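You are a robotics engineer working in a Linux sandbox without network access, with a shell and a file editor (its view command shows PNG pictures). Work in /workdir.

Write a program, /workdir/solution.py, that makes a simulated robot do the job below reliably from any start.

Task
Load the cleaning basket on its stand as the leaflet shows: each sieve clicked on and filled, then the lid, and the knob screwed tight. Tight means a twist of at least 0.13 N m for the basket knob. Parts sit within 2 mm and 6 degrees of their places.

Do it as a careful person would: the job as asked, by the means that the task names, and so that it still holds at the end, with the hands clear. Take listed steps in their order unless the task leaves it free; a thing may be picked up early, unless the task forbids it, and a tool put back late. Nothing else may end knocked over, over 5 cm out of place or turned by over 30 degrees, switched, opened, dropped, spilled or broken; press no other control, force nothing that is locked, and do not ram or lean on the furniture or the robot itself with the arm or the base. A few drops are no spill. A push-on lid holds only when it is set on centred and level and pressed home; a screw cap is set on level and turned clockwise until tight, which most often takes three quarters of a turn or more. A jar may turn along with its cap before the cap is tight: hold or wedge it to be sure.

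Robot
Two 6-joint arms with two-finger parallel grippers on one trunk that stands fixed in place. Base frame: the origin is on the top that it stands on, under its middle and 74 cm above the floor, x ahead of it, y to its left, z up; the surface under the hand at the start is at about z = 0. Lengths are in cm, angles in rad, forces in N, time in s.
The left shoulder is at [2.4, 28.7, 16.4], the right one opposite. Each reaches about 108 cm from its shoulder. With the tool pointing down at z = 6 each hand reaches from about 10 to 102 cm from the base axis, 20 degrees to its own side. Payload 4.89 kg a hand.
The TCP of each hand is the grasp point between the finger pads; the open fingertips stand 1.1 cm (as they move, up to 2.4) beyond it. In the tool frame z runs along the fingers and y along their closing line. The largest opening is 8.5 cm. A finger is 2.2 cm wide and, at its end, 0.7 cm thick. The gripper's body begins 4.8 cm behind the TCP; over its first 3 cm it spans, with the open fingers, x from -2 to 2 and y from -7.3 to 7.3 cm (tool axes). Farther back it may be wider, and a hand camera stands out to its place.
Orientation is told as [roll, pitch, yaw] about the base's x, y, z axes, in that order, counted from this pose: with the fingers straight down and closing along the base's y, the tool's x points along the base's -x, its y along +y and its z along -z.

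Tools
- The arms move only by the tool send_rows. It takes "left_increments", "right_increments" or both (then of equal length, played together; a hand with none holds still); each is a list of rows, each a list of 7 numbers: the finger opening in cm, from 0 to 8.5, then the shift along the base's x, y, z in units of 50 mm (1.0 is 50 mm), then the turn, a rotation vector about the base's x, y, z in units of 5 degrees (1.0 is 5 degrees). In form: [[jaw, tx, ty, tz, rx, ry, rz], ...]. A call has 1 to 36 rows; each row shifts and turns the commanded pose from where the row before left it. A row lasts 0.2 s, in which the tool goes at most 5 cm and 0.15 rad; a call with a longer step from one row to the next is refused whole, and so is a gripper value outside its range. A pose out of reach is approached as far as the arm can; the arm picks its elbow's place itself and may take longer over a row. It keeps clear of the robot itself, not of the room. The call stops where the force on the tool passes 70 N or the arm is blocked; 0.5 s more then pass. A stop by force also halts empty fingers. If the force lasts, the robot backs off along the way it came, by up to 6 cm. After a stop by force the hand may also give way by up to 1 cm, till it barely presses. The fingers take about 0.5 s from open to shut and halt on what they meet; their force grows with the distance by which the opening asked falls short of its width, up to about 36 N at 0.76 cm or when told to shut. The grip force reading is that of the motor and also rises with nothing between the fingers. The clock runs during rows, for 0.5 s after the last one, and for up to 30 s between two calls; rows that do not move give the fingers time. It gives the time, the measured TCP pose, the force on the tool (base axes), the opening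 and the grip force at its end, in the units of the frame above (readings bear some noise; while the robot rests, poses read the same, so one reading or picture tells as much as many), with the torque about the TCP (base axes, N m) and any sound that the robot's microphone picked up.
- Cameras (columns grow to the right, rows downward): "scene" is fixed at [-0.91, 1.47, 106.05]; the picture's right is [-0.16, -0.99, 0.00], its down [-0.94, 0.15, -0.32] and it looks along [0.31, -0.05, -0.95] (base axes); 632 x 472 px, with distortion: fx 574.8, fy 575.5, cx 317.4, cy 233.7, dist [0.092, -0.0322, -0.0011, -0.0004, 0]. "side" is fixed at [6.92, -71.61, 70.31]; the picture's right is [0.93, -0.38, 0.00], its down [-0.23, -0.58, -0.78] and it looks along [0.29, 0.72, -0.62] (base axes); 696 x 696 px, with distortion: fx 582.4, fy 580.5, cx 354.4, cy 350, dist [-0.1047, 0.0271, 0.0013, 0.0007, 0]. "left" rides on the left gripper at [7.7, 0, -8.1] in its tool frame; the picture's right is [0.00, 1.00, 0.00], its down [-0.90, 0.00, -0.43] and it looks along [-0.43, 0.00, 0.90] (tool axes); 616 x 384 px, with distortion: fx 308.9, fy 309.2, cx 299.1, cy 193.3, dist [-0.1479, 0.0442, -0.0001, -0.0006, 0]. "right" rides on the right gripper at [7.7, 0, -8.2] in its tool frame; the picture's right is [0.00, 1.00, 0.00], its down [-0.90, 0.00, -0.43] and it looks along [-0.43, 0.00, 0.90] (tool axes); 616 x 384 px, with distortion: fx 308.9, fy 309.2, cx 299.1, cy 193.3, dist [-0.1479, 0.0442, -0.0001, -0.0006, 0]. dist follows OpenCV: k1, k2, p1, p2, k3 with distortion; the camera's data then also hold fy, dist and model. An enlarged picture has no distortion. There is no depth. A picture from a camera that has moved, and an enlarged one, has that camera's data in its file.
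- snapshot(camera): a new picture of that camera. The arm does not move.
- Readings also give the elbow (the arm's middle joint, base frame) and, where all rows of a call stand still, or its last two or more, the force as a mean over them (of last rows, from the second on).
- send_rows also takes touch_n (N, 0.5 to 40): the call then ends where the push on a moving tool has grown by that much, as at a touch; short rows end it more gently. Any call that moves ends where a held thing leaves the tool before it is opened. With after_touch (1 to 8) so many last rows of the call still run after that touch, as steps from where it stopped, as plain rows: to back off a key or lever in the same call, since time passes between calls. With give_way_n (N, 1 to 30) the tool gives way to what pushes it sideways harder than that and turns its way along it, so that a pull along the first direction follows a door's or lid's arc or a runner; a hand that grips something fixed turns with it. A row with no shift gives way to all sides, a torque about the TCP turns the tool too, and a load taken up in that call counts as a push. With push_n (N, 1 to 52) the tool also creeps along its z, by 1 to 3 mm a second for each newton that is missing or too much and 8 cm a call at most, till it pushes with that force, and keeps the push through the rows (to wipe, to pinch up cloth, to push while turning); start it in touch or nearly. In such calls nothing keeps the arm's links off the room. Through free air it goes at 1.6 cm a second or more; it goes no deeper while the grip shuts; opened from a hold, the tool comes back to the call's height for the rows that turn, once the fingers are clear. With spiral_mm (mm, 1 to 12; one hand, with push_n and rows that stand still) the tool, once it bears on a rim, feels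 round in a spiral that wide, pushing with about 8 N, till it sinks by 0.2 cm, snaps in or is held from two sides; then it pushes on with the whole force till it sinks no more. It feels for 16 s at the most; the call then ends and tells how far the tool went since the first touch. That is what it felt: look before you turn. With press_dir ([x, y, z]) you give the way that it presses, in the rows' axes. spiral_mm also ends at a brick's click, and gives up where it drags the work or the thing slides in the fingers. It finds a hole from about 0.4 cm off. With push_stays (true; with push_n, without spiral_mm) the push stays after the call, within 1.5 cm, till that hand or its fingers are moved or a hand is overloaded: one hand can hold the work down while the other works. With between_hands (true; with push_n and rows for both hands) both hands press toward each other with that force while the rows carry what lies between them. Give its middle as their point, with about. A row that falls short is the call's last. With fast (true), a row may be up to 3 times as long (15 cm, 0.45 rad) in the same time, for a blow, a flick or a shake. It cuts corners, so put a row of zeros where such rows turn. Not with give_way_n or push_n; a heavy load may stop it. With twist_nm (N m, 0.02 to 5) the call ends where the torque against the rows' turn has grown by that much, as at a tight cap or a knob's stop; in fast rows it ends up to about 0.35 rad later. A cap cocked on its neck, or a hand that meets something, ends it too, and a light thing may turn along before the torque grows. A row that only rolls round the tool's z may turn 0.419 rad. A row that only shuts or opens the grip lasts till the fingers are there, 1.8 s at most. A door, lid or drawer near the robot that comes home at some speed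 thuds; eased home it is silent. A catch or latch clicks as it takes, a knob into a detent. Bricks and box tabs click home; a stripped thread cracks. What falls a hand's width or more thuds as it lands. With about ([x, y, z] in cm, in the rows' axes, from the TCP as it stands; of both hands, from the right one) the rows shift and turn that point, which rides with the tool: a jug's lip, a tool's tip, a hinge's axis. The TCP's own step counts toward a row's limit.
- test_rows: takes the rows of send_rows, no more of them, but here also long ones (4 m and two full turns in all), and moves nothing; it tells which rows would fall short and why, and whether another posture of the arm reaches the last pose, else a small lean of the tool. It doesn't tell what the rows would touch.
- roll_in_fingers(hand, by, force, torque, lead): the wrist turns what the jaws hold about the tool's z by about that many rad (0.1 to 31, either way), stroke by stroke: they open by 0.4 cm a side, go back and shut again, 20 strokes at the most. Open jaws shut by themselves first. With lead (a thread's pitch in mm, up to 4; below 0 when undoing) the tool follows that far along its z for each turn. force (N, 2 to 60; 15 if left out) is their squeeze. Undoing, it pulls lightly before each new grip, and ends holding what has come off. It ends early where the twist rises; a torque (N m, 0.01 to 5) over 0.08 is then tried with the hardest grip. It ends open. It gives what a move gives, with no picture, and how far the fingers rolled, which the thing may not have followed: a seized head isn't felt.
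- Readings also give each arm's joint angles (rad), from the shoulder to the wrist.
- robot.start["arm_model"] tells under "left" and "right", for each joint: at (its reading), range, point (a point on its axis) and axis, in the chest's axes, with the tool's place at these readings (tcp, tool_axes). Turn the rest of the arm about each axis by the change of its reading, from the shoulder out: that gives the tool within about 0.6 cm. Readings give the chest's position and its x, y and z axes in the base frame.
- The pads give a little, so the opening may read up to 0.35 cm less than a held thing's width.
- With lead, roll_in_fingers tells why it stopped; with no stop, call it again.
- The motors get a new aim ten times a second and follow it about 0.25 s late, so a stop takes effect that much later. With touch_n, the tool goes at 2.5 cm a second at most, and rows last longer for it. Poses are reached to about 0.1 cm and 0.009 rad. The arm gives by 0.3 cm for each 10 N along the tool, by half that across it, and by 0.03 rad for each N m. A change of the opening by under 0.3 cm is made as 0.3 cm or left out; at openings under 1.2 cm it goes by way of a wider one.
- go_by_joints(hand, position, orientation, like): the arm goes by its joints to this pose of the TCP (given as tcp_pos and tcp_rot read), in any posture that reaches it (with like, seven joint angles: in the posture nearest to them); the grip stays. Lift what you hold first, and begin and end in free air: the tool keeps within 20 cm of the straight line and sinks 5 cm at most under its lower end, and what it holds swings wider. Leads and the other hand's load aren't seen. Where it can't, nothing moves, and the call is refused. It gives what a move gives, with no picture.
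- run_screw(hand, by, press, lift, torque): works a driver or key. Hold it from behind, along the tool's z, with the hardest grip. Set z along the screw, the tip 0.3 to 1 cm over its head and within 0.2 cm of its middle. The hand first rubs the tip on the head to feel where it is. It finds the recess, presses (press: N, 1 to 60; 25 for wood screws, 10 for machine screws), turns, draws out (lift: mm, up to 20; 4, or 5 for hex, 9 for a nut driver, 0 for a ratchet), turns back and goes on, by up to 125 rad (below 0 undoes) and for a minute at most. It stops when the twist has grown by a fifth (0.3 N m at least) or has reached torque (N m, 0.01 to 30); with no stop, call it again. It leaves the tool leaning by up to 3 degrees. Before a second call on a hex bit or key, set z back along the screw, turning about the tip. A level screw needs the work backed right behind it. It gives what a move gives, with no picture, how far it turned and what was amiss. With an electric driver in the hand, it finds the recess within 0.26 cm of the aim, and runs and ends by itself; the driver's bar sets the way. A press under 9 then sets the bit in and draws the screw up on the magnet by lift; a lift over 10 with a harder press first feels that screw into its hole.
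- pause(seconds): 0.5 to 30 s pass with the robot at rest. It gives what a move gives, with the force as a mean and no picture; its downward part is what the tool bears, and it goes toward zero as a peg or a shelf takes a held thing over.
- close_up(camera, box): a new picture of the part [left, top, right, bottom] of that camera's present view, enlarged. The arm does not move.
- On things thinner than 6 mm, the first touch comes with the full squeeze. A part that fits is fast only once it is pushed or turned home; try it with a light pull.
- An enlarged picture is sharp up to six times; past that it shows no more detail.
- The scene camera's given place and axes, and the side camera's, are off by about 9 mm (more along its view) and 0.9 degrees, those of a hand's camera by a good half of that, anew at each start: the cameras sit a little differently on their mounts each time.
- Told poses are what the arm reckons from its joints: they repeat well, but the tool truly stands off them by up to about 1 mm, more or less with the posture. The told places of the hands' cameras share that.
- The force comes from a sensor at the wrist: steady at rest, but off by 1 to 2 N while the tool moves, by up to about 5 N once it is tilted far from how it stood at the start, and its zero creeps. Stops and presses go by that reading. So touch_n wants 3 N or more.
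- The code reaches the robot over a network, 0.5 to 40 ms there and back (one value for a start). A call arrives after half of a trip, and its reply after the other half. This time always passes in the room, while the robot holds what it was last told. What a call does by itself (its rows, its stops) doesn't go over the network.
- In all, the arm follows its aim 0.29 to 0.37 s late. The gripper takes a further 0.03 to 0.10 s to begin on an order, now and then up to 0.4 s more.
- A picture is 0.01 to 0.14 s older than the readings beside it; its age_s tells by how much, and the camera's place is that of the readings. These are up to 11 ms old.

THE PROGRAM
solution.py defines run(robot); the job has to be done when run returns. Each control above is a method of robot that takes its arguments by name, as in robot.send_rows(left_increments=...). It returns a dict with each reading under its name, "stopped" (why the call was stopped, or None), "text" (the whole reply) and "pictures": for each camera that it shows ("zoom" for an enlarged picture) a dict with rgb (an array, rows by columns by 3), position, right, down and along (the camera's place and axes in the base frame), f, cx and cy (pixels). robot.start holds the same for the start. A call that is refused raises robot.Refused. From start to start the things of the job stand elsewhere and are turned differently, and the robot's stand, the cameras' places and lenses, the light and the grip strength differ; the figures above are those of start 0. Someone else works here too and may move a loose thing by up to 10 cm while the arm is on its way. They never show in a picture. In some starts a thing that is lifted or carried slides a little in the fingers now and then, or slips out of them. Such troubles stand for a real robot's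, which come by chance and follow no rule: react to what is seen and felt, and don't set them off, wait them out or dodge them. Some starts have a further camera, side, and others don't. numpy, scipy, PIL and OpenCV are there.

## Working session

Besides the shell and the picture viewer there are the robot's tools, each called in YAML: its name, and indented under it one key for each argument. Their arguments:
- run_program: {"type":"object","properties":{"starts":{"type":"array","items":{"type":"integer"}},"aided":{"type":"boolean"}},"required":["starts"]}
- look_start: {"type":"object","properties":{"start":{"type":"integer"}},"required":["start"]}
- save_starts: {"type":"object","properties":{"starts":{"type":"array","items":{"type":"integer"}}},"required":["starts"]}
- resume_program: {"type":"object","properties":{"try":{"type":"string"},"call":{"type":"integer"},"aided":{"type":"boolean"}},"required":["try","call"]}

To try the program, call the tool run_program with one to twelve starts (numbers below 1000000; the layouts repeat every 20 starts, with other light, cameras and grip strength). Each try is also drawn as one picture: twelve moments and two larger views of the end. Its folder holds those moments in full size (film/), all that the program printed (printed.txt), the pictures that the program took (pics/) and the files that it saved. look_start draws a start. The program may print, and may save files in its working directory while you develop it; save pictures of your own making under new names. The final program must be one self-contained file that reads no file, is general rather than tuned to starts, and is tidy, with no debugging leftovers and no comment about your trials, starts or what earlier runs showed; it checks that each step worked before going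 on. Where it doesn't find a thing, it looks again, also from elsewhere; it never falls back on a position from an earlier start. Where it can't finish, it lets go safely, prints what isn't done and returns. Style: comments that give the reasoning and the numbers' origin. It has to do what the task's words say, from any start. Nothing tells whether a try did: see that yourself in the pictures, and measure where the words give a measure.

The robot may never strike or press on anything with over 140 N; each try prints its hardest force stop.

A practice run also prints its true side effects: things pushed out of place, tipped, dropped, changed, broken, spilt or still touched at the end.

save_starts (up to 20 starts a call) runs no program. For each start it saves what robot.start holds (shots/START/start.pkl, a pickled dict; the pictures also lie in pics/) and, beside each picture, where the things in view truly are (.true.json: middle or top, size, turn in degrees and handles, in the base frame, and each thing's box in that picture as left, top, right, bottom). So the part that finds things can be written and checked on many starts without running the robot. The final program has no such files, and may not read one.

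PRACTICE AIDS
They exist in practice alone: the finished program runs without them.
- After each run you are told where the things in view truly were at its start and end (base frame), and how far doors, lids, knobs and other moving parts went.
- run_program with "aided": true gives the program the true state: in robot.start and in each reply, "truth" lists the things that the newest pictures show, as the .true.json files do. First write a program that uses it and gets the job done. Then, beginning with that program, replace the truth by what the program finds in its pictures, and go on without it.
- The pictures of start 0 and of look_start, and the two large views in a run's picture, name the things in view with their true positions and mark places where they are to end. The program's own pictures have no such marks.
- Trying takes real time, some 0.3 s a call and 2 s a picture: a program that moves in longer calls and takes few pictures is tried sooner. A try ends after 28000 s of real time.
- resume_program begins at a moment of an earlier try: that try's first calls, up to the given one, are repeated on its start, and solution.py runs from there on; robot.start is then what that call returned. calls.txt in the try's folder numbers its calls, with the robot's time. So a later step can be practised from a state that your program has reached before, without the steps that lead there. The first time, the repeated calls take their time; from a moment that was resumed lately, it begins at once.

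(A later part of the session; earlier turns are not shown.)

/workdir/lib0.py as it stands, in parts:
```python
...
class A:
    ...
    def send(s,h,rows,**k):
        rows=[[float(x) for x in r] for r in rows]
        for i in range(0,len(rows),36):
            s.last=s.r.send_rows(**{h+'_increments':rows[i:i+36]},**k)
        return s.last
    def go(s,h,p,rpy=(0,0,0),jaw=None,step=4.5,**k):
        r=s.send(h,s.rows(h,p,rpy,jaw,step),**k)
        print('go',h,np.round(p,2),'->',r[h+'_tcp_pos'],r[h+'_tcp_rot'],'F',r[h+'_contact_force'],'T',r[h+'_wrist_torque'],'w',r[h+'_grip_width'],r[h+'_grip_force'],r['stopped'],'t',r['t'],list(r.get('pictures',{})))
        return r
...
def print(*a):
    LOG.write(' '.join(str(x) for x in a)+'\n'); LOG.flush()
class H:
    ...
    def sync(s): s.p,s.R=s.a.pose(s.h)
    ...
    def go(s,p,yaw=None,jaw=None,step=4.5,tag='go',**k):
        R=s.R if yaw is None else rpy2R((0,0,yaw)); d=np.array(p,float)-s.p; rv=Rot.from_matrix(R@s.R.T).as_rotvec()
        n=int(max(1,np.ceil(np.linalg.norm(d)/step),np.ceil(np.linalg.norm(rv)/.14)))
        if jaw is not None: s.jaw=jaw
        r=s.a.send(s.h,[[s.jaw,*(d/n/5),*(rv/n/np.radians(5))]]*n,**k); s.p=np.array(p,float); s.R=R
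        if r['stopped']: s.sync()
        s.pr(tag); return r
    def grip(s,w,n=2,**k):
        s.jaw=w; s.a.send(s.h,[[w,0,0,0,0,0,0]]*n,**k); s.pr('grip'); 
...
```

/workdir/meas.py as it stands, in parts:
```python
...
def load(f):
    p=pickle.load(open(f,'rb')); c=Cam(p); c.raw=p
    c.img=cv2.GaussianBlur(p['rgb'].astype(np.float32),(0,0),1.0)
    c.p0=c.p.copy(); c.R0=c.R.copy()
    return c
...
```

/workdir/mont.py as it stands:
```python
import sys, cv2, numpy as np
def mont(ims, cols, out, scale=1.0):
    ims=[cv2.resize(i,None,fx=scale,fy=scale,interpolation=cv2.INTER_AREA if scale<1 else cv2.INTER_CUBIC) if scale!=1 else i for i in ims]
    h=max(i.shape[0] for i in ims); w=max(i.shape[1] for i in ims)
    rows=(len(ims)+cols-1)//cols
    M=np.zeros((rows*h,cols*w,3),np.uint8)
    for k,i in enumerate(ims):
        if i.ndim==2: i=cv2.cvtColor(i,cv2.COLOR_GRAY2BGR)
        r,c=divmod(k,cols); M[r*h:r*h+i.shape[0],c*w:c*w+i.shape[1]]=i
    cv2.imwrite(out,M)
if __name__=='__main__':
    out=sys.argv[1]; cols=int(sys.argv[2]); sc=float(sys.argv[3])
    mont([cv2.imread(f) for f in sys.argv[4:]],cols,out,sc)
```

```bash
cd /workdir && cut -c1-200 runs/012_start4/log.txt
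```

```text
regrip 433.2 [30.52, -0.07, 12.69] [0.002, 0.0, 2.204] F [1.6, 1.1, 0.8] T [-0.15, 0.19, 0.03] w 2.67 32.7 [] []
     [('gauze li', -174.0, 9.7), ('red rimm', 149.0, 3.8), ('yellow r', -91.0, 6.1), ('blue rim', 151.0, 9.0), ('basket k', 70.0, 11.1)]
creep 2.134 0.03 2.67 0.0 None
creep 2.064 0.06 2.67 0.7 None
creep 1.988 0.04 2.67 0.4 None
creep 1.925 0.05 2.67 -0.6 None
creep 1.855 0.08 2.67 1.2 None
creep 1.784 0.11 2.67 1.3 None
     [('gauze li', -175.0, 9.7), ('red rimm', 149.0, 3.8), ('yellow r', -91.0, 6.1), ('blue rim', 151.0, 9.0), ('basket k', 46.0, 11.0)]
creep 1.715 0.12 2.67 1.3 None
creep 1.644 0.15 2.67 0.6 None
     [('gauze li', -175.0, 9.7), ('red rimm', 148.0, 3.8), ('yellow r', -91.0, 6.1), ('blue rim', 150.0, 9.0), ('basket k', 39.0, 11.0)]
creep 1.574 0.11 2.64 -0.1 None
creep 1.506 0.1 2.64 0.4 None
creep 1.438 0.14 2.61 0.1 None
creep 1.368 0.15 2.61 0.4 None
     [('gauze li', -178.0, 9.7), ('red rimm', 148.0, 3.8), ('yellow r', -93.0, 6.1), ('blue rim', 148.0, 9.0), ('basket k', 33.0, 11.0)]
creep 1.293 0.15 2.61 0.3 None
creep 1.227 0.15 2.61 0.5 None
     [('gauze li', 178.0, 9.7), ('red rimm', 147.0, 3.8), ('yellow r', -95.0, 6.1), ('blue rim', 144.0, 9.0), ('basket k', 26.0, 11.0)]
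creep 1.155 0.16 2.61 0.8 None
creep 1.086 0.15 2.61 0.5 None
     [('gauze li', 173.0, 9.7), ('red rimm', 146.0, 3.8), ('yellow r', -98.0, 6.1), ('blue rim', 139.0, 9.0), ('basket k', 19.0, 11.0)]
creep 1.017 0.15 2.61 1.2 None
creep 0.946 0.17 2.61 0.4 None
     [('gauze li', 168.0, 9.6), ('red rimm', 145.0, 3.8), ('yellow r', -102.0, 6.1), ('blue rim', 133.0, 9.0), ('basket k', 11.0, 11.0)]
creep 0.876 0.17 2.64 0.3 None
creep 0.806 0.17 2.64 0.6 None
     [('gauze li', 162.0, 9.6), ('red rimm', 144.0, 3.8), ('yellow r', -106.0, 6.1), ('blue rim', 127.0, 9.0), ('basket k', 4.0, 11.0)]
creep 0.738 0.17 2.64 0.8 None
creep 0.667 0.16 2.64 1.1 None
     [('gauze li', 155.0, 9.6), ('red rimm', 142.0, 3.8), ('yellow r', -110.0, 6.1), ('blue rim', 120.0, 9.0), ('basket k', -4.0, 11.0)]
creep 0.595 0.16 2.64 0.0 None
creep 0.527 0.17 2.64 0.4 None
     [('gauze li', 148.0, 9.6), ('red rimm', 141.0, 3.8), ('yellow r', -114.0, 6.1), ('blue rim', 114.0, 9.0), ('basket k', -11.0, 11.0)]
creep 0.457 0.16 2.64 1.1 None
creep 0.388 0.16 2.64 0.6 None
     [('gauze li', 142.0, 9.6), ('red rimm', 139.0, 3.8), ('yellow r', -118.0, 6.1), ('blue rim', 107.0, 9.0), ('basket k', -19.0, 11.0)]
creep 0.316 0.16 2.64 0.4 None
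creep 0.248 0.17 2.64 -0.2 None
     [('gauze li', 135.0, 9.6), ('red rimm', 138.0, 3.8), ('yellow r', -122.0, 6.1), ('blue rim', 100.0, 9.0), ('basket k', -26.0, 11.0)]
creep 0.176 0.17 2.64 1.0 None
creep 0.107 0.17 2.64 0.3 None
     [('gauze li', 128.0, 9.6), ('red rimm', 136.0, 3.8), ('yellow r', -127.0, 6.1), ('blue rim', 93.0, 9.0), ('basket k', -34.0, 11.0)]
     [('gauze li', 128.0, 9.6), ('red rimm', 136.0, 3.8), ('yellow r', -127.0, 6.1), ('blue rim', 93.0, 9.0), ('basket k', -34.0, 11.0)]
grip 474.3 [30.48, -0.05, 12.64] [-0.002, 0.0, 0.098] F [1.4, 1.2, 0.7] T [-0.16, 0.21, 0.02] w 3.65 0.1 [] []
go 475.4 [30.47, -0.03, 20.65] [0.0, 0.0, 0.098] F [1.2, 1.0, 0.2] T [-0.13, 0.19, -0.01] w 3.65 0.0 [] []
     [('gauze li', 128.0, 9.6), ('red rimm', 136.0, 3.8), ('yellow r', -127.0, 6.1), ('blue rim', 93.0, 9.0), ('basket k', -34.0, 11.0)]
```

```bash
cd /workdir && cat lib0.py > solution.py && cat >> solution.py <<'EOF'
def run(robot):
    a=A(robot); R=H(a,'right'); v=np.array; Z=v([0,0,1.]); R.jaw=0; h='right'; U=1/np.radians(5)
    def tr():
        r=robot.snapshot(camera='side'); print('    ',[(t['name'][:8],t['yaw'],t['centre'][2]) for t in r['truth'] if 'sieve' in t['name'] or 'lid' in t['name'] or 'knob' in t['name']])
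    def pr(tag):
        r=a.last; print(tag,r['t'],r['right_tcp_rot'][2],r['right_wrist_torque'][2],r['right_grip_width'],r['right_contact_force'][2],r.get('heard'))
    a.send(h,[[3.5,0,0,0,0,0,0]]+[[3.5,0,0,-0.08/5,0,0,0.4*U]]*8+[[0,0,0,0,0,0,0]]); R.pr('regrip')
    a.send(h,[[0,0,0,0,0,0,-0.35*U]]); pr('q'); tr()
    for i in range(3):
        a.send(h,[[0,0,0,0,0,0,-0.41*U]]); pr('q'); tr()
    a.send(h,[[0,0,0,0,0,0,0]]*10); pr('wait'); tr()
    a.send(h,[[0,0,0,0,0,0,-0.41*U]]*2); pr('q'); tr()
    R.grip(3.6); R.sync(); R.go(R.p+8*Z)
    tr()
EOF
```

```text
(no output)
```

resume_program:
  try: "011_start4"
  call: 323
  aided: true

```text
start 4: the program ran to its end; ended at 443 s after 16 calls; force stops 0; side effects: none; picture: runs/013_start4/film.png
truly, at the start (base frame, cm): empty steel case middle [30.7, -16.0, 2.0], turned -117.0 degrees; empty steel case middle [29.9, -22.2, 2.0], turned -92.0 degrees; empty steel case middle [29.2, -28.3, 2.0], turned -67.0 degrees; gold bezel middle [36.2, -16.7, 1.8], turned -117.0 degrees; gold bezel middle [35.5, -22.8, 1.8], turned -92.0 degrees; gold bezel middle [34.8, -29.0, 1.8], turned -67.0 degrees; copper case cover middle [41.8, -17.3, 1.8], turned -117.0 degrees; copper case cover middle [41.1, -23.5, 1.8], turned -92.0 degrees; copper case cover middle [40.3, -29.6, 1.8], turned -67.0 degrees; gauze lid middle [43.3, 6.5, 0.6], turned -175.0 degrees; red rimmed sieve middle [28.2, 14.3, 1.6], turned 158.0 degrees; yellow rimmed sieve middle [30.4, 35.1, 1.6], turned -96.0 degrees; blue rimmed sieve middle [43.9, 20.4, 2.2], turned 90.0 degrees; basket knob middle [7.4, -17.5, 0.9], turned 53.0 degrees; basket leaflet middle [63.4, -1.9, 13.3], turned -90.0 degrees; winding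 key middle [38.9, -41.2, 2.3], turned -90.0 degrees
truly, at the end (base frame, cm): gold bezel middle [29.3, 2.8, 5.0], turned -160.0 degrees; copper case cover middle [33.5, -0.7, 7.4], turned -130.0 degrees; copper case cover middle [29.6, 3.0, 7.4], turned -166.0 degrees; copper case cover middle [28.5, -2.2, 7.4], turned -20.0 degrees; gauze lid middle [30.5, 0.0, 9.6], turned 173.0 degrees; red rimmed sieve middle [30.5, 0.0, 3.8], turned 146.0 degrees; yellow rimmed sieve middle [30.5, 0.0, 6.1], turned -99.0 degrees; blue rimmed sieve middle [30.5, 0.0, 9.0], turned 138.0 degrees; basket knob middle [30.5, 0.0, 11.0], turned 9.0 degrees; case parts board middle [35.5, -22.8, 0.9], turned -97.0 degrees; basket leaflet middle [63.4, -1.9, 13.3], turned -90.0 degrees; pallet anchor middle [32.5, -40.8, 2.7], turned -90.0 degrees
```

```bash
cd /workdir && cut -c1-200 runs/013_start4/log.txt
```

```text
regrip 433.2 [30.52, -0.07, 12.69] [0.002, 0.0, 2.204] F [1.6, 1.1, 0.8] T [-0.15, 0.19, 0.03] w 2.67 32.7 [] []
q 434.1 1.855 0.1 2.67 0.6 None
     [('gauze li', -174.0, 9.7), ('red rimm', 149.0, 3.8), ('yellow r', -91.0, 6.1), ('blue rim', 151.0, 9.0), ('basket k', 50.0, 11.0)]
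q 435.1 1.447 0.19 2.61 0.6 None
     [('gauze li', -175.0, 9.7), ('red rimm', 148.0, 3.8), ('yellow r', -92.0, 6.1), ('blue rim', 150.0, 9.0), ('basket k', 37.0, 11.0)]
q 436.0 1.044 0.26 2.64 0.9 None
     [('gauze li', -179.0, 9.6), ('red rimm', 147.0, 3.8), ('yellow r', -94.0, 6.1), ('blue rim', 146.0, 9.0), ('basket k', 19.0, 11.0)]
q 436.9 0.623 0.11 2.64 0.6 None
     [('gauze li', 178.0, 9.6), ('red rimm', 147.0, 3.8), ('yellow r', -96.0, 6.1), ('blue rim', 143.0, 9.0), ('basket k', 15.0, 11.0)]
wait 439.7 0.621 0.05 2.64 0.4 None
     [('gauze li', 178.0, 9.6), ('red rimm', 147.0, 3.8), ('yellow r', -96.0, 6.1), ('blue rim', 143.0, 9.0), ('basket k', 15.0, 11.0)]
q 440.8 -0.185 0.26 2.64 1.1 None
     [('gauze li', 173.0, 9.6), ('red rimm', 146.0, 3.8), ('yellow r', -99.0, 6.1), ('blue rim', 138.0, 9.0), ('basket k', 9.0, 11.0)]
grip 442.2 [30.45, -0.03, 12.62] [0.002, 0.0, -0.197] F [1.2, 1.5, 0.9] T [-0.2, 0.16, 0.01] w 3.65 0.0 [] []
go 443.3 [30.5, -0.03, 20.66] [0.003, 0.0, -0.197] F [0.2, 0.5, 0.3] T [-0.07, 0.03, 0.0] w 3.65 0.1 [] []
     [('gauze li', 173.0, 9.6), ('red rimm', 146.0, 3.8), ('yellow r', -99.0, 6.1), ('blue rim', 138.0, 9.0), ('basket k', 9.0, 11.0)]
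```

```bash
cd /workdir && python3 - <<'EOF'
import pickle,numpy as np
for i in range(20):
    s=pickle.load(open(f'shots/{i}/start.pkl','rb'))
    print(i,s['left_tcp_pos'],s['left_tcp_rot'],s['right_tcp_pos'],s['right_tcp_rot'],list(s['pictures']))
print([k for k in s]); print({k:v for k,v in s['pictures']['left'].items() if k!='rgb'})
EOF
ls runs/006_start4/*.png runs/007_start4/*.png runs/008_start4/*.png; python3 mont.py v/a.png 2 1 start0/pics/000_left.png runs/008_start4/red.png runs/008_start4/emp_over.png runs/008_start4/lid_over.png
```

```text
0 [54.1, 15.03, 34.27] [0.0, 0.002, 0.0] [51.3, -38.18, 27.11] [-0.004, -0.002, 0.0] ['scene', 'right', 'left', 'side']
1 [54.12, 14.71, 34.57] [0.0, 0.0, 0.0] [55.9, -29.12, 28.27] [0.0, 0.002, 0.0] ['scene', 'right', 'left', 'side']
2 [53.72, 16.14, 35.47] [0.0, 0.0, 0.0] [62.48, -35.28, 28.92] [0.0, 0.0, 0.002] ['scene', 'right', 'left', 'side']
3 [56.01, 3.4, 25.31] [0.0, 0.0, 0.0] [46.35, -43.37, 31.22] [-0.001, 0.002, 0.002] ['scene', 'right', 'left', 'side']
4 [60.8, 25.26, 25.87] [0.0, -0.002, 0.0] [56.02, -25.25, 31.3] [0.0, 0.0, 0.0] ['scene', 'right', 'left', 'side']
5 [53.82, 15.82, 28.06] [0.0, 0.0, 0.0] [51.31, -22.68, 30.61] [0.0, 0.0, 0.0] ['scene', 'right', 'left', 'side']
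6 [53.22, 17.75, 31.29] [0.0, 0.0, -0.002] [48.65, -27.87, 32.59] [0.002, 0.002, 0.0] ['scene', 'right', 'left', 'side']
7 [51.82, 21.54, 35.14] [0.0, 0.001, 0.0] [54.15, -34.56, 30.82] [-0.002, 0.0, -0.002] ['scene', 'right', 'left', 'side']
8 [47.37, -3.59, 28.4] [0.0, -0.002, -0.003] [51.64, -59.61, 25.09] [0.0, 0.0, 0.0] ['scene', 'right', 'left', 'side']
9 [56.08, 1.57, 24.68] [0.0, 0.0, 0.0] [39.72, -47.73, 25.94] [0.0, 0.0, -0.002] ['scene', 'right', 'left', 'side']
10 [59.59, 19.08, 29.18] [0.0, 0.0, 0.0] [45.92, -32.26, 25.06] [0.0, 0.0, 0.0] ['scene', 'right', 'left', 'side']
11 [54.09, 14.85, 33.09] [0.0, 0.002, -0.002] [61.04, -36.59, 30.11] [-0.001, -0.002, 0.0] ['scene', 'right', 'left', 'side']
12 [50.62, 24.18, 26.25] [0.0, 0.0, 0.0] [63.63, -35.31, 32.71] [0.0, 0.0, 0.0] ['scene', 'right', 'left', 'side']
13 [54.98, 11.27, 32.46] [0.0, 0.0, 0.0] [45.94, -32.18, 34.22] [0.0, 0.0, 0.0] ['scene', 'right', 'left', 'side']
14 [54.73, 12.43, 33.64] [0.0, 0.0, 0.0] [56.19, -34.6, 34.03] [-0.002, 0.002, 0.0] ['scene', 'right', 'left', 'side']
15 [47.32, -4.34, 25.77] [0.0, 0.0, 0.0] [45.04, -46.97, 34.94] [0.0, 0.0, 0.0] ['scene', 'right', 'left', 'side']
16 [56.03, 1.0, 33.47] [0.0, 0.0, -0.002] [62.64, -50.14, 29.61] [0.0, 0.0, 0.0] ['scene', 'right', 'left', 'side']
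17 [54.14, 14.69, 28.33] [0.0, 0.0, 0.0] [60.38, -32.49, 33.45] [0.0, 0.0, 0.0] ['scene', 'right', 'left', 'side']
18 [60.24, 22.15, 29.71] [0.0, 0.0, 0.0] [64.88, -40.94, 28.06] [0.0, -0.002, 0.0] ['scene', 'right', 'left', 'side']
19 [53.03, 18.22, 33.86] [0.0, 0.0, -0.002] [55.25, -41.02, 33.05] [0.0, 0.0, 0.0] ['scene', 'right', 'left', 'side']
['stopped', 'text', 't', 'left_tcp_pos', 'left_tcp_rot', 'left_contact_force', 'left_wrist_torque', 'left_grip_width', 'left_grip_force', 'left_joint angles', 'left_elbow', 'right_tcp_pos', 'right_tcp_rot', 'right_contact_force', 'right_wrist_torque', 'right_grip_width', 'right_grip_force', 'right_joint angles', 'right_elbow', 'chest position', 'chest axes', 'pictures', 'arm_model']
{'position': array([45.42, 18.26, 42.05]), 'right': array([1.2e-03, 1.0e+00, 6.0e-04]), 'down': array([ 0.903 , -0.0013,  0.4296]), 'along': array([ 0.4296, -0.    , -0.903 ]), 'f': 308.9, 'cx': 299.1, 'cy': 193.3, 'fy': 309.2, 'dist': array([-1.479e-01,  4.420e-02, -1.000e-04, -6.000e-04,  0.000e+00]), 'model': 'radial', 'age_s': 0.099}
runs/006_start4/after.png
runs/006_start4/film.png
runs/006_start4/grip.png
runs/006_start4/held.png
runs/006_start4/on.png
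runs/006_start4/over.png
runs/007_start4/bez_done.png
runs/007_start4/bez_grip.png
runs/007_start4/bez_over.png
runs/007_start4/blu.png
runs/007_start4/case_done.png
runs/007_start4/case_grip.png
runs/007_start4/case_over.png
runs/007_start4/cov_done.png
runs/007_start4/cov_grip.png
runs/007_start4/cov_over.png
runs/007_start4/film.png
runs/007_start4/lid_done.png
runs/007_start4/lid_over.png
runs/007_start4/red.png
runs/007_start4/yel.png
runs/008_start4/blu.png
runs/008_start4/cop_done.png
runs/008_start4/cop_grip.png
runs/008_start4/cop_over.png
runs/008_start4/emp_done.png
runs/008_start4/emp_grip.png
runs/008_start4/emp_over.png
runs/008_start4/film.png
runs/008_start4/gol_done.png
runs/008_start4/gol_grip.png
runs/008_start4/gol_over.png
runs/008_start4/knob_on.png
runs/008_start4/knob_over.png
runs/008_start4/lid_done.png
runs/008_start4/lid_over.png
runs/008_start4/red.png
runs/008_start4/yel.png
```

View /workdir/v/a.png

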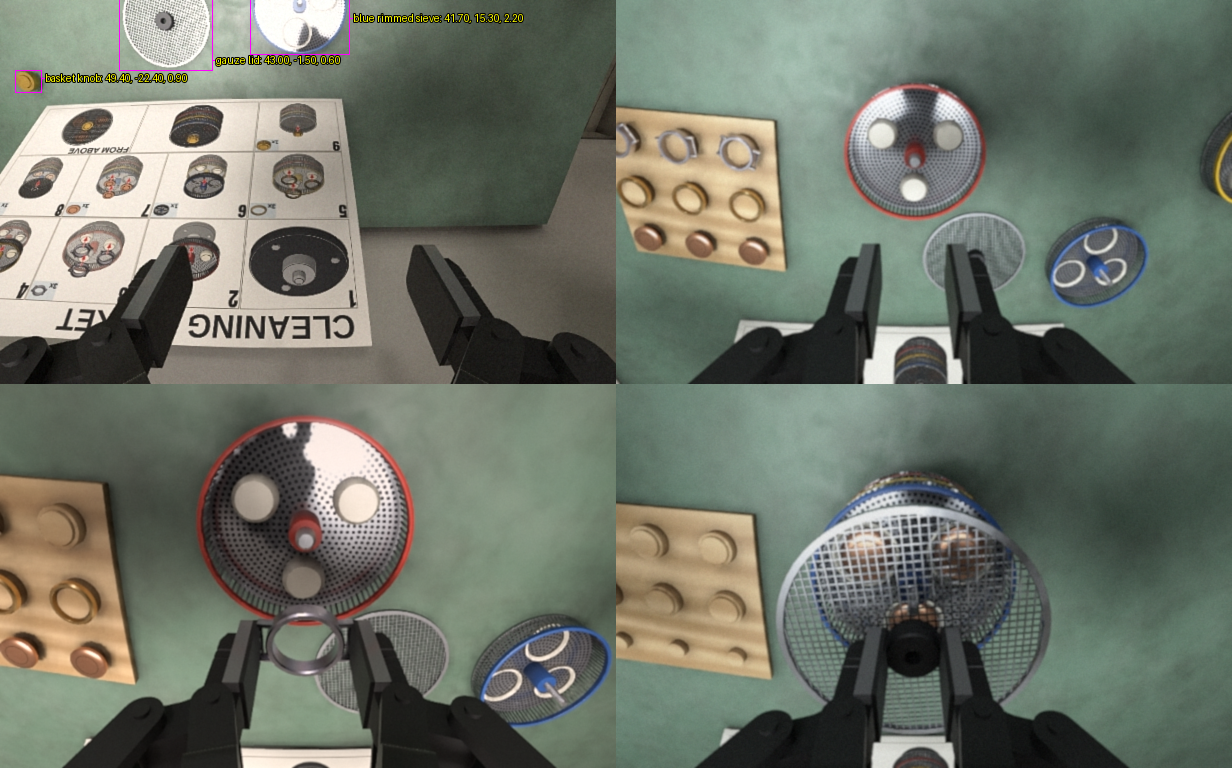

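```bash
cd /workdir && ls runs/008_start4/film runs/013_start4/pics; python3 - <<'EOF'
import json,glob,collections
S=collections.defaultdict(set)
for f in glob.glob('shots/*/pics/*.true.json'):
    d=json.load(open(f)); d=d if isinstance(d,list) else d.get('things',d)
    for t in d: S[t['name']].add((tuple(t['size']),(t.get('centre') or t.get('top'))[2]))
for k,v in S.items(): print(k,list(v)[:4],len(v))
EOF
python3 - <<'EOF'
import cv2,glob
f=sorted(glob.glob('/workdir/runs/013_start4/pics/*side.png'))
im=cv2.imread(f[1]); print(f,im.shape); cv2.imwrite('/workdir/v/a.png',cv2.resize(im,None,fx=1.6,fy=1.6,interpolation=cv2.INTER_CUBIC))
EOF
```

```text
runs/008_start4/film:
00_0s.png
01_24s.png
02_40s.png
03_63s.png
04_85s.png
05_106s.png
06_129s.png
07_159s.png
08_203s.png
09_251s.png
10_298s.png
11_356s.png

runs/013_start4/pics:
373_side.json
373_side.png
375_side.json
375_side.png
377_side.json
377_side.png
379_side.json
379_side.png
381_side.json
381_side.png
383_side.json
383_side.png
386_side.json
386_side.png
empty steel case [((3.9, 3.1, 0.8), 2.0)] 1
gold bezel [((3.5, 3.4, 0.5), 1.8)] 1
copper case cover [((3.1, 3.1, 0.5), 1.8)] 1
gauze lid [((11.3, 11.3, 1.1), 0.6)] 1
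red rimmed sieve [((11.3, 11.3, 3.1), 1.6)] 1
yellow rimmed sieve [((11.3, 11.3, 3.1), 1.6)] 1
blue rimmed sieve [((11.3, 11.3, 4.4), 2.2)] 1
basket knob [((2.7, 2.7, 1.7), 0.9)] 1
basket leaflet [((42.0, 19.3, 26.5), 13.3)] 1
winding key [((4.4, 1.0, 3.1), 2.3)] 1
pallet anchor [((1.7, 3.1, 3.7), 2.7)] 1
ratchet wheel [((2.9, 2.9, 0.8), 1.2)] 1
movement leaflet [((42.0, 19.3, 26.5), 13.3)] 1
['/workdir/runs/013_start4/pics/373_side.png', '/workdir/runs/013_start4/pics/375_side.png', '/workdir/runs/013_start4/pics/377_side.png', '/workdir/runs/013_start4/pics/379_side.png', '/workdir/runs/013_start4/pics/381_side.png', '/workdir/runs/013_start4/pics/383_side.png', '/workdir/runs/013_start4/pics/386_side.png'] (696, 696, 3)
```

View /workdir/v/a.png

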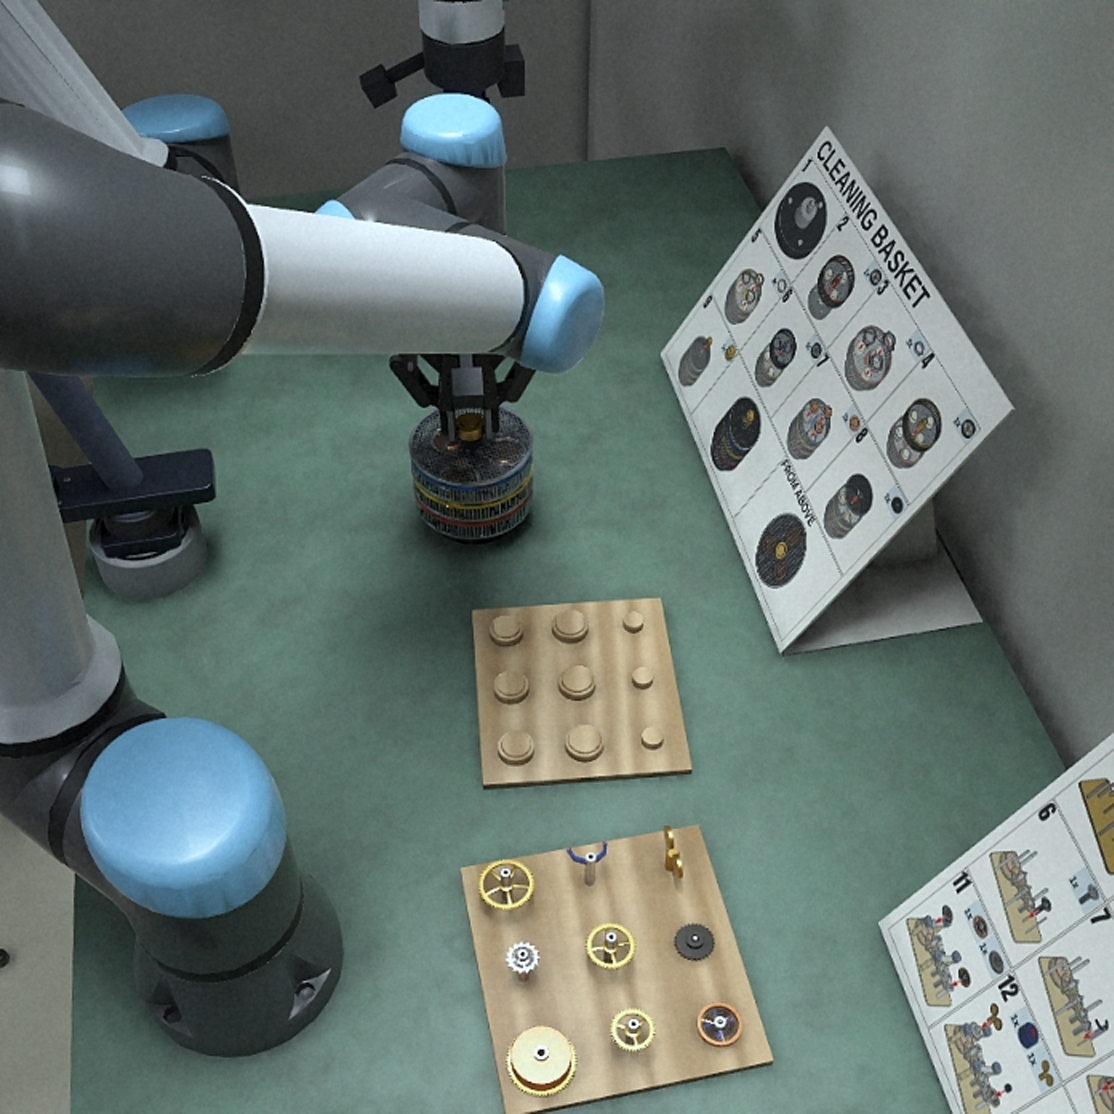

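```bash
mkdir -p /workdir/src && cd /workdir/src && cat > a_head.py <<'EOF'
"""Load the cleaning basket on its stand and screw its knob tight.

Every part is round, so each is described by the circles of its edges.  The
hand cameras are first calibrated on the fixed stand.  Then each part is found,
gripped, measured in the fingers, set on its seat and checked there; a step that
did not work is begun again from a fresh look.

Lengths are in cm, angles in rad, forces in N, all in the robot's base frame.
"""
from dataclasses import dataclass

import cv2
import numpy as np
from scipy.ndimage import maximum_filter
from scipy.optimize import least_squares
from scipy.spatial.transform import Rotation

UP = np.array([0.0, 0.0, 1.0])
THIRD = 2 * np.pi / 3
EOF
cat > b_geom.py <<'EOF'


# ------------------------------------------------------------------ geometry

def turn(vector):
    """Rotation matrix of a rotation vector."""
    return Rotation.from_rotvec(vector).as_matrix()


def heading(angle):
    """Level unit vector(s) at the given angle(s) from the base's x."""
    angle = np.asarray(angle, float)
    return np.stack([np.cos(angle), np.sin(angle), 0 * angle], -1)


def wrap(angle, period=2 * np.pi):
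    """The angle's equivalent that lies nearest to zero."""
    return (angle + period / 2) % period - period / 2


def at_height(point, z):
    return np.array([point[0], point[1], z], float)


def apart(a, b):
    """Distance between two points as seen from above."""
    return float(np.hypot(a[0] - b[0], a[1] - b[1]))


def lean_of(axis):
    """The level rotation vector that tips the vertical onto the given axis."""
    side = np.cross(UP, axis)
    size = np.linalg.norm(side)
    return side * np.arctan2(size, axis[2]) / max(size, 1e-9)


def tool_axes(yaw, lean=(0, 0, 0)):
    """The tool's axes (columns): pointing down, turned by yaw, then leaned."""
    return turn(lean) @ turn(yaw * UP) @ np.diag([-1.0, 1.0, -1.0])


def tip_reach(opening):
    """How far the fingertips stand beyond the TCP; they swing on an arc."""
    return float(np.interp(opening, [0, 2, 3, 4, 5, 6, 8.5],
                           [2.40, 2.43, 2.37, 2.26, 2.12, 1.90, 1.10]))
EOF
cat > d_view.py <<'EOF'


# ------------------------------------------------------------------ pictures

class View:
    """A picture together with the pose and lens of the camera that took it."""

    def __init__(self, picture, origin, axes, tool=None):
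        # The square root evens out the contrast of dim and of bright edges.
        self.rgb = np.asarray(picture['rgb'])
        self.img = cv2.GaussianBlur(16 * np.sqrt(self.rgb.astype(np.float32)), (0, 0), 0.9)
        self.origin, self.axes = origin, axes
        self.tool = tool  # (TCP, tool axes, opening) for a hand camera
        self.focal = np.array([picture['f'], picture.get('fy') or picture['f']], float)
        self.centre = np.array([picture['cx'], picture['cy']], float)
        dist = picture.get('dist')
        self.dist = np.zeros(5) if dist is None else np.asarray(dist, float)
        self.size = np.array(self.rgb.shape[1::-1], float)

    def project(self, points):
        """Pixel places of points; what is far outside the view lands outside."""
        local = (points - self.origin) @ self.axes.T
        depth = np.maximum(local[..., 2], 0.1)
        x, y = local[..., 0] / depth, local[..., 1] / depth
        k1, k2, p1, p2, k3 = self.dist
        r2 = np.minimum(x * x + y * y, 2.5)
        gain = 1 + r2 * (k1 + r2 * (k2 + r2 * k3))
        return np.stack([x * gain + 2 * p1 * x * y + p2 * (r2 + 2 * x * x),
                         y * gain + 2 * p2 * x * y + p1 * (r2 + 2 * y * y)],
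                        -1) * self.focal + self.centre

    def scale(self, point):
        """Pixels per cm at a point."""
        return self.focal[0] / max((point - self.origin) @ self.axes[2], 1.0)

    def sees(self, points):
        """Which points lie in the picture and not behind a finger."""
        pixels = self.project(points)
        seen = np.all((pixels > 2) & (pixels < self.size - 3), -1)
        if self.tool is None:
            return seen
        tcp, axes, opening = self.tool
        eye, ray = (self.origin - tcp) @ axes, (points - self.origin) @ axes
        # The fingers fill |x| < 1.1 and |y| > opening / 2 of the tool frame.
        # Find where the line of sight first gets into both.
        t = np.maximum((eye[0] - 1.15) / np.maximum(-ray[..., 0], 1e-6),
                       (opening / 2 - 0.08) / np.maximum(np.abs(ray[..., 1]), 1e-6))
        hit = eye + t[..., None] * ray
        behind = (t < 1) & (hit[..., 2] < tip_reach(opening) + 0.1)
        return seen & ~(behind & ((hit[..., 0] > -1.15) | (hit[..., 2] < -1.5)))

    def sample(self, pixels, img=None):
        """Colours at pixel places given as rows by columns by 2."""
        return cv2.remap(self.img if img is None else img, pixels.astype(np.float32),
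                         None, cv2.INTER_LINEAR, borderMode=cv2.BORDER_REPLICATE)

    def colour(self, points):
        """Median colour (0 to 255) of those of the points that are in sight."""
        points = points[self.sees(points)]
        if len(points) == 0:
            return np.zeros(3)
        return (np.median(self.sample(self.project(points)[None])[0], 0) / 16) ** 2

    def across(self, points, tangents):
        """Pixel places of points on a curve, and the curve's normals there."""
        pixels = self.project(points)
        along = self.project(points + 0.01 * tangents) - pixels
        along /= np.linalg.norm(along, axis=-1, keepdims=True) + 1e-12
        return pixels, np.stack([along[..., 1], -along[..., 0]], -1)

    def edginess(self, points, tangents):
        """Near 1 where an edge runs along the curve, 0 on blank or busy ground."""
        pixels, normal = self.across(points, tangents)
        along = normal[..., ::-1] * [-1, 1]
        step = max(1.0, 0.025 * self.scale(points.reshape(-1, 3).mean(0)))
        rise = [((self.sample(pixels + step * way) - self.sample(pixels - step * way)) ** 2).sum(-1)
                for way in (normal, along)]
        return (rise[0] - rise[1]) / (rise[0] + rise[1] + 4 * GRAIN ** 2) * self.sees(points)

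    def edges(self, points, tangents, width):
        """The best edge within about `width` of each point: places, normals, weights."""
        pixels, normal = self.across(points, tangents)
        sigma = max(1.2, width * self.scale(points.mean(0)))
        steps = np.arange(-int(2.5 * sigma) - 3, int(2.5 * sigma) + 4)
        line = self.sample(pixels[:, None] + steps[:, None] * normal[:, None])
        rise = np.linalg.norm(line[:, 2:] - line[:, :-2], axis=-1)
        before, here, after = rise[:, :-2], rise[:, 1:-1], rise[:, 2:]
        steps = steps[2:-2]
        merit = ((here >= after) & (here > before)) * here ** 2 / (here ** 2 + 4 * GRAIN ** 2)
        merit = merit * np.exp(-0.5 * (steps / sigma) ** 2)
        best = np.arange(len(points)), merit.argmax(1)
        bend = np.minimum(before[best] - 2 * here[best] + after[best], -1e-6)
        shift = steps[best[1]] + np.clip(0.5 * (before[best] - after[best]) / bend, -0.5, 0.5)
        return pixels + shift[:, None] * normal, normal, merit[best] * self.sees(points)


GRAIN = 4.0  # slope (levels a pixel) that the pictures' grain alone can make


def outline(view, circles, base, lean=(0, 0, 0)):
    """Points and tangents on those arcs of a part's circles that face the view."""
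    tipped = turn(lean)
    eye = (view.origin - base) @ tipped
    facing = np.arctan2(eye[1], eye[0])
    points, tangents = [], []
    for radius, height, side in circles:
        count = int(np.clip(36 * np.sqrt(radius), 16, 90))
        if side == 'all':
            angles = facing + np.arange(count) * 2 * np.pi / count
        else:
            angles = facing + np.linspace(-1.3, 1.3, count // 2) + (np.pi if side == 'far' else 0)
        points.append(radius * heading(angles) + height * UP)
        tangents.append(heading(angles + np.pi / 2))
    return np.concatenate(points), np.concatenate(tangents)


def edge_field(view, grid, pitch):
    """Edge directions (as doubled angles) of the picture laid onto a level grid."""
    finer = view.scale(grid.reshape(-1, 3).mean(0)) * pitch
    img = cv2.GaussianBlur(view.img, (0, 0), 0.5 * finer) if finer > 1.5 else view.img
    flat = view.sample(view.project(grid), img)
    gx, gy = (cv2.Sobel(flat, cv2.CV_32F, *order, scale=1 / 8) for order in ((0, 1), (1, 0)))
    seen = view.sees(grid)
    norm = seen / ((gx * gx + gy * gy).sum(-1) + (GRAIN * min(finer, 1.0)) ** 2)
    return [(part.sum(-1) * norm).astype(np.float32) for part in (gx * gx - gy * gy, 2 * gx * gy)]


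def detect(view, circles, middle, half, pitch, least):
    """Places within `half` of `middle`, at its height, where a level part with
    these circles shows: a list of (score, place), best first."""
    cells = int(half / pitch)
    total, weight = 0.0, 0.0
    facing = heading(np.arctan2(*(view.origin - middle)[1::-1]))
    for radius, height, side in circles:
        rim = int(radius / pitch) + 3
        ticks = np.arange(-cells - rim, cells + rim + 1) * pitch
        grid = middle + np.stack([*np.meshgrid(ticks, ticks, indexing='ij'),
                                  np.full((len(ticks),) * 2, height)], -1)
        x, y = np.mgrid[-rim:rim + 1, -rim:rim + 1] * pitch
        angle = np.arctan2(y, x)
        ring = np.exp(-0.5 * ((np.hypot(x, y) - radius) / (0.6 * pitch)) ** 2)
        if side != 'all':
            ring *= (heading(angle) @ facing) * (1 if side == 'near' else -1) > 0
        share = np.sqrt(radius) * (1.0 if side == 'all' else 0.5)
        for field, wave in zip(edge_field(view, grid, pitch), (np.cos, np.sin)):
            kernel = (share * ring * wave(2 * angle) / ring.sum()).astype(np.float32)
            total = total + cv2.filter2D(field, -1, kernel)[rim:-rim, rim:-rim]
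        weight += share
    score = total / weight
    peak = score == maximum_filter(score, int(2.0 / pitch) | 1)
    found = [(float(score[i, j]), middle + pitch * np.array([i - cells, j - cells, 0]))
             for i, j in np.argwhere(peak & (score > least))]
    return sorted(found, key=lambda item: -item[0])


def fit(view, circles, base, lean=(0, 0, 0), slack=(1, 1, 0.001, 0.001, 0.001),
        widths=(0.12, 0.06, 0.03)):
    """Draw a part's circles onto the edges of a picture.

    `slack` tells how far x, y, z and the two leans may be from the guess.
    Returns the middle of the part's base, its lean and how well it matches."""
    guess = np.r_[base, lean[0], lean[1]]
    pose = guess.copy()
    scale = view.scale(base)

    def placed(pose, points):
        return points @ turn([pose[3], pose[4], 0]).T + pose[:3]

    for width in widths:
        points, tangents = outline(view, circles, pose[:3], [*pose[3:], 0])
        tangents = tangents @ turn([*pose[3:], 0]).T
        pixels, normal, weight = view.edges(placed(pose, points), tangents, width)

        def misses(pose):
            # In units of 0.1 cm for one point: neighbouring points err alike.
            off = ((view.project(placed(pose, points)) - pixels) * normal).sum(1) / scale
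            return np.r_[weight * off / np.sqrt(1 + np.abs(off) / (0.4 * width)) / 0.1,
                         (pose - guess) / slack]

        pose = least_squares(misses, pose, x_scale=slack, max_nfev=15).x
    points = placed(pose, points)
    match = view.edginess(points[None], tangents[None]).sum() / max(view.sees(points).sum(), len(points) / 2)
    return pose[:3], np.array([pose[3], pose[4], 0]), float(match)
EOF
cat > c_parts.py <<'EOF'


STAND = ((4.2, 0.09, 'near'), (4.19, 0.84, 'far'), (1.37, 2.2, 'all'), (0.36, 3.0, 'all'))
SIEVE = ((5.61, 2.08, 'far'), (5.35, 2.07, 'all'), (5.68, 1.8, 'near'), (0.84, 2.3, 'all'))
LID = ((5.68, 0.1, 'near'), (5.66, 0.3, 'far'), (5.35, 0.3, 'all'), (1.1, 1.12, 'all'))
KNOB = ((1.33, 1.7, 'far'), (1.33, 0.0, 'near'), (0.87, 1.7, 'all'))
CASE = ((1.56, 0.82, 'far'), (1.36, 0.82, 'all'), (1.57, 0.0, 'near'))
BEZEL = ((1.66, 0.45, 'far'), (1.43, 0.5, 'all'), (1.72, 0.0, 'near'))
COVER = ((1.55, 0.38, 'far'), (1.55, 0.0, 'near'), (0.93, 0.52, 'all'))
EOF
cd /workdir && cat > t1.py <<'EOF'
import glob,pickle,time,sys
for f in sorted(glob.glob('/workdir/src/[a-d]_*.py')): exec(open(f).read())
from mont import mont
def V(p):
    R=np.array([p['right'],p['down'],p['along']]); u,_,vt=np.linalg.svd(R)
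    return View(p,np.array(p['position'],float),u@vt)
if __name__=='__main__':
  for i in range(20):
    s=pickle.load(open(f'shots/{i}/start.pkl','rb')); v=V(s['pictures']['scene']); t=time.time()
    o=[]
    for nm,m in(('stand',STAND),('sieve',SIEVE),('lid',LID)):
        d=detect(v,m,np.array([30.,5,0]),35,0.18,0.1)[:4 if nm=='sieve' else 2]
        o.append(nm+' '+' '.join(f'{a:.2f}@{p[0]:.0f},{p[1]:.0f}' for a,p in d))
    print(i,' | '.join(o),round(time.time()-t,1))
EOF
python3 t1.py
```

```text
0 stand 0.71@32,-0 0.47@44,-2 | sieve 0.87@34,33 0.77@27,16 0.76@44,-2 0.59@43,15 | lid 0.83@35,34 0.78@27,16 1.1
1 stand 0.71@32,-1 0.43@37,37 | sieve 0.90@16,0 0.77@36,34 0.74@44,1 0.59@41,17 | lid 0.92@17,0 0.76@36,35 1.0
2 stand 0.69@32,0 0.51@37,32 | sieve 0.85@22,14 0.80@41,-0 0.77@37,32 0.54@43,16 | lid 0.87@22,14 0.78@42,-0 1.1
3 stand 0.70@26,-5 0.45@7,25 | sieve 0.85@22,8 0.82@9,24 0.78@37,-4 0.67@39,11 | lid 0.85@22,8 0.78@9,24 1.1
4 stand 0.70@30,-1 0.41@33,34 | sieve 0.89@27,14 0.82@30,35 0.81@43,6 0.61@43,20 | lid 0.90@28,14 0.81@30,35 1.1
5 stand 0.69@32,-1 0.45@39,36 | sieve 0.77@43,-1 0.77@37,36 0.72@29,16 0.50@45,16 | lid 0.77@37,37 0.76@43,-1 1.1
6 stand 0.67@30,-1 0.41@36,31 | sieve 0.91@18,14 0.74@43,1 0.73@36,31 0.59@41,14 | lid 0.89@18,14 0.74@44,1 1.1
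7 stand 0.70@32,0 0.51@45,36 | sieve 0.91@22,15 0.81@44,0 0.77@45,36 0.62@42,16 | lid 0.91@23,15 0.77@45,-0 1.1
8 stand 0.67@29,-7 0.39@14,0 | sieve 0.79@42,-5 0.78@14,0 0.48@39,10 0.37@65,29 | lid 0.81@14,1 0.78@42,-5 1.1
9 stand 0.70@26,-10 0.51@37,-10 | sieve 0.83@18,27 0.78@37,-10 0.74@19,8 0.60@39,10 | lid 0.82@18,27 0.77@38,-10 0.9
10 stand 0.76@25,-1 0.50@38,-0 | sieve 0.90@14,9 0.76@38,0 0.76@19,28 0.58@40,25 | lid 0.93@14,10 0.78@19,28 1.1
11 stand 0.73@32,-0 0.54@44,29 | sieve 0.88@18,13 0.76@45,30 0.68@44,-9 0.49@43,14 | lid 0.88@18,13 0.72@45,30 1.1
12 stand 0.75@32,0 0.53@36,34 | sieve 0.86@27,12 0.71@45,2 0.64@36,34 0.55@46,16 | lid 0.87@27,12 0.73@45,2 1.1
13 stand 0.78@26,-5 0.52@13,26 | sieve 0.88@17,6 0.77@13,26 0.61@36,27 0.56@37,10 | lid 0.84@17,6 0.78@13,26 1.1
14 stand 0.75@29,2 0.45@40,6 | sieve 0.91@17,11 0.85@21,25 0.81@40,6 0.63@38,22 | lid 0.93@17,11 0.85@21,26 1.1
15 stand 0.72@31,-9 0.42@27,24 | sieve 0.92@16,-2 0.80@27,24 0.80@43,-8 0.61@40,9 | lid 0.89@16,-2 0.81@27,25 1.0
16 stand 0.68@24,-4 0.44@58,1 | sieve 0.93@18,10 0.88@36,-5 0.81@37,12 0.70@17,29 | lid 0.94@18,10 0.81@36,-5 1.1
17 stand 0.77@31,-1 0.44@54,-12 | sieve 0.93@18,10 0.78@40,-1 0.76@22,26 0.55@42,15 | lid 0.94@18,10 0.82@23,26 1.1
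18 stand 0.73@30,1 0.50@43,-0 | sieve 0.85@19,10 0.75@43,-0 0.57@41,23 0.40@57,7 | lid 0.87@19,10 0.73@44,-0 1.1
19 stand 0.69@34,0 0.45@46,1 | sieve 0.94@19,16 0.75@29,40 0.74@46,1 0.56@46,18 | lid 0.91@19,16 0.75@46,1 1.1
```

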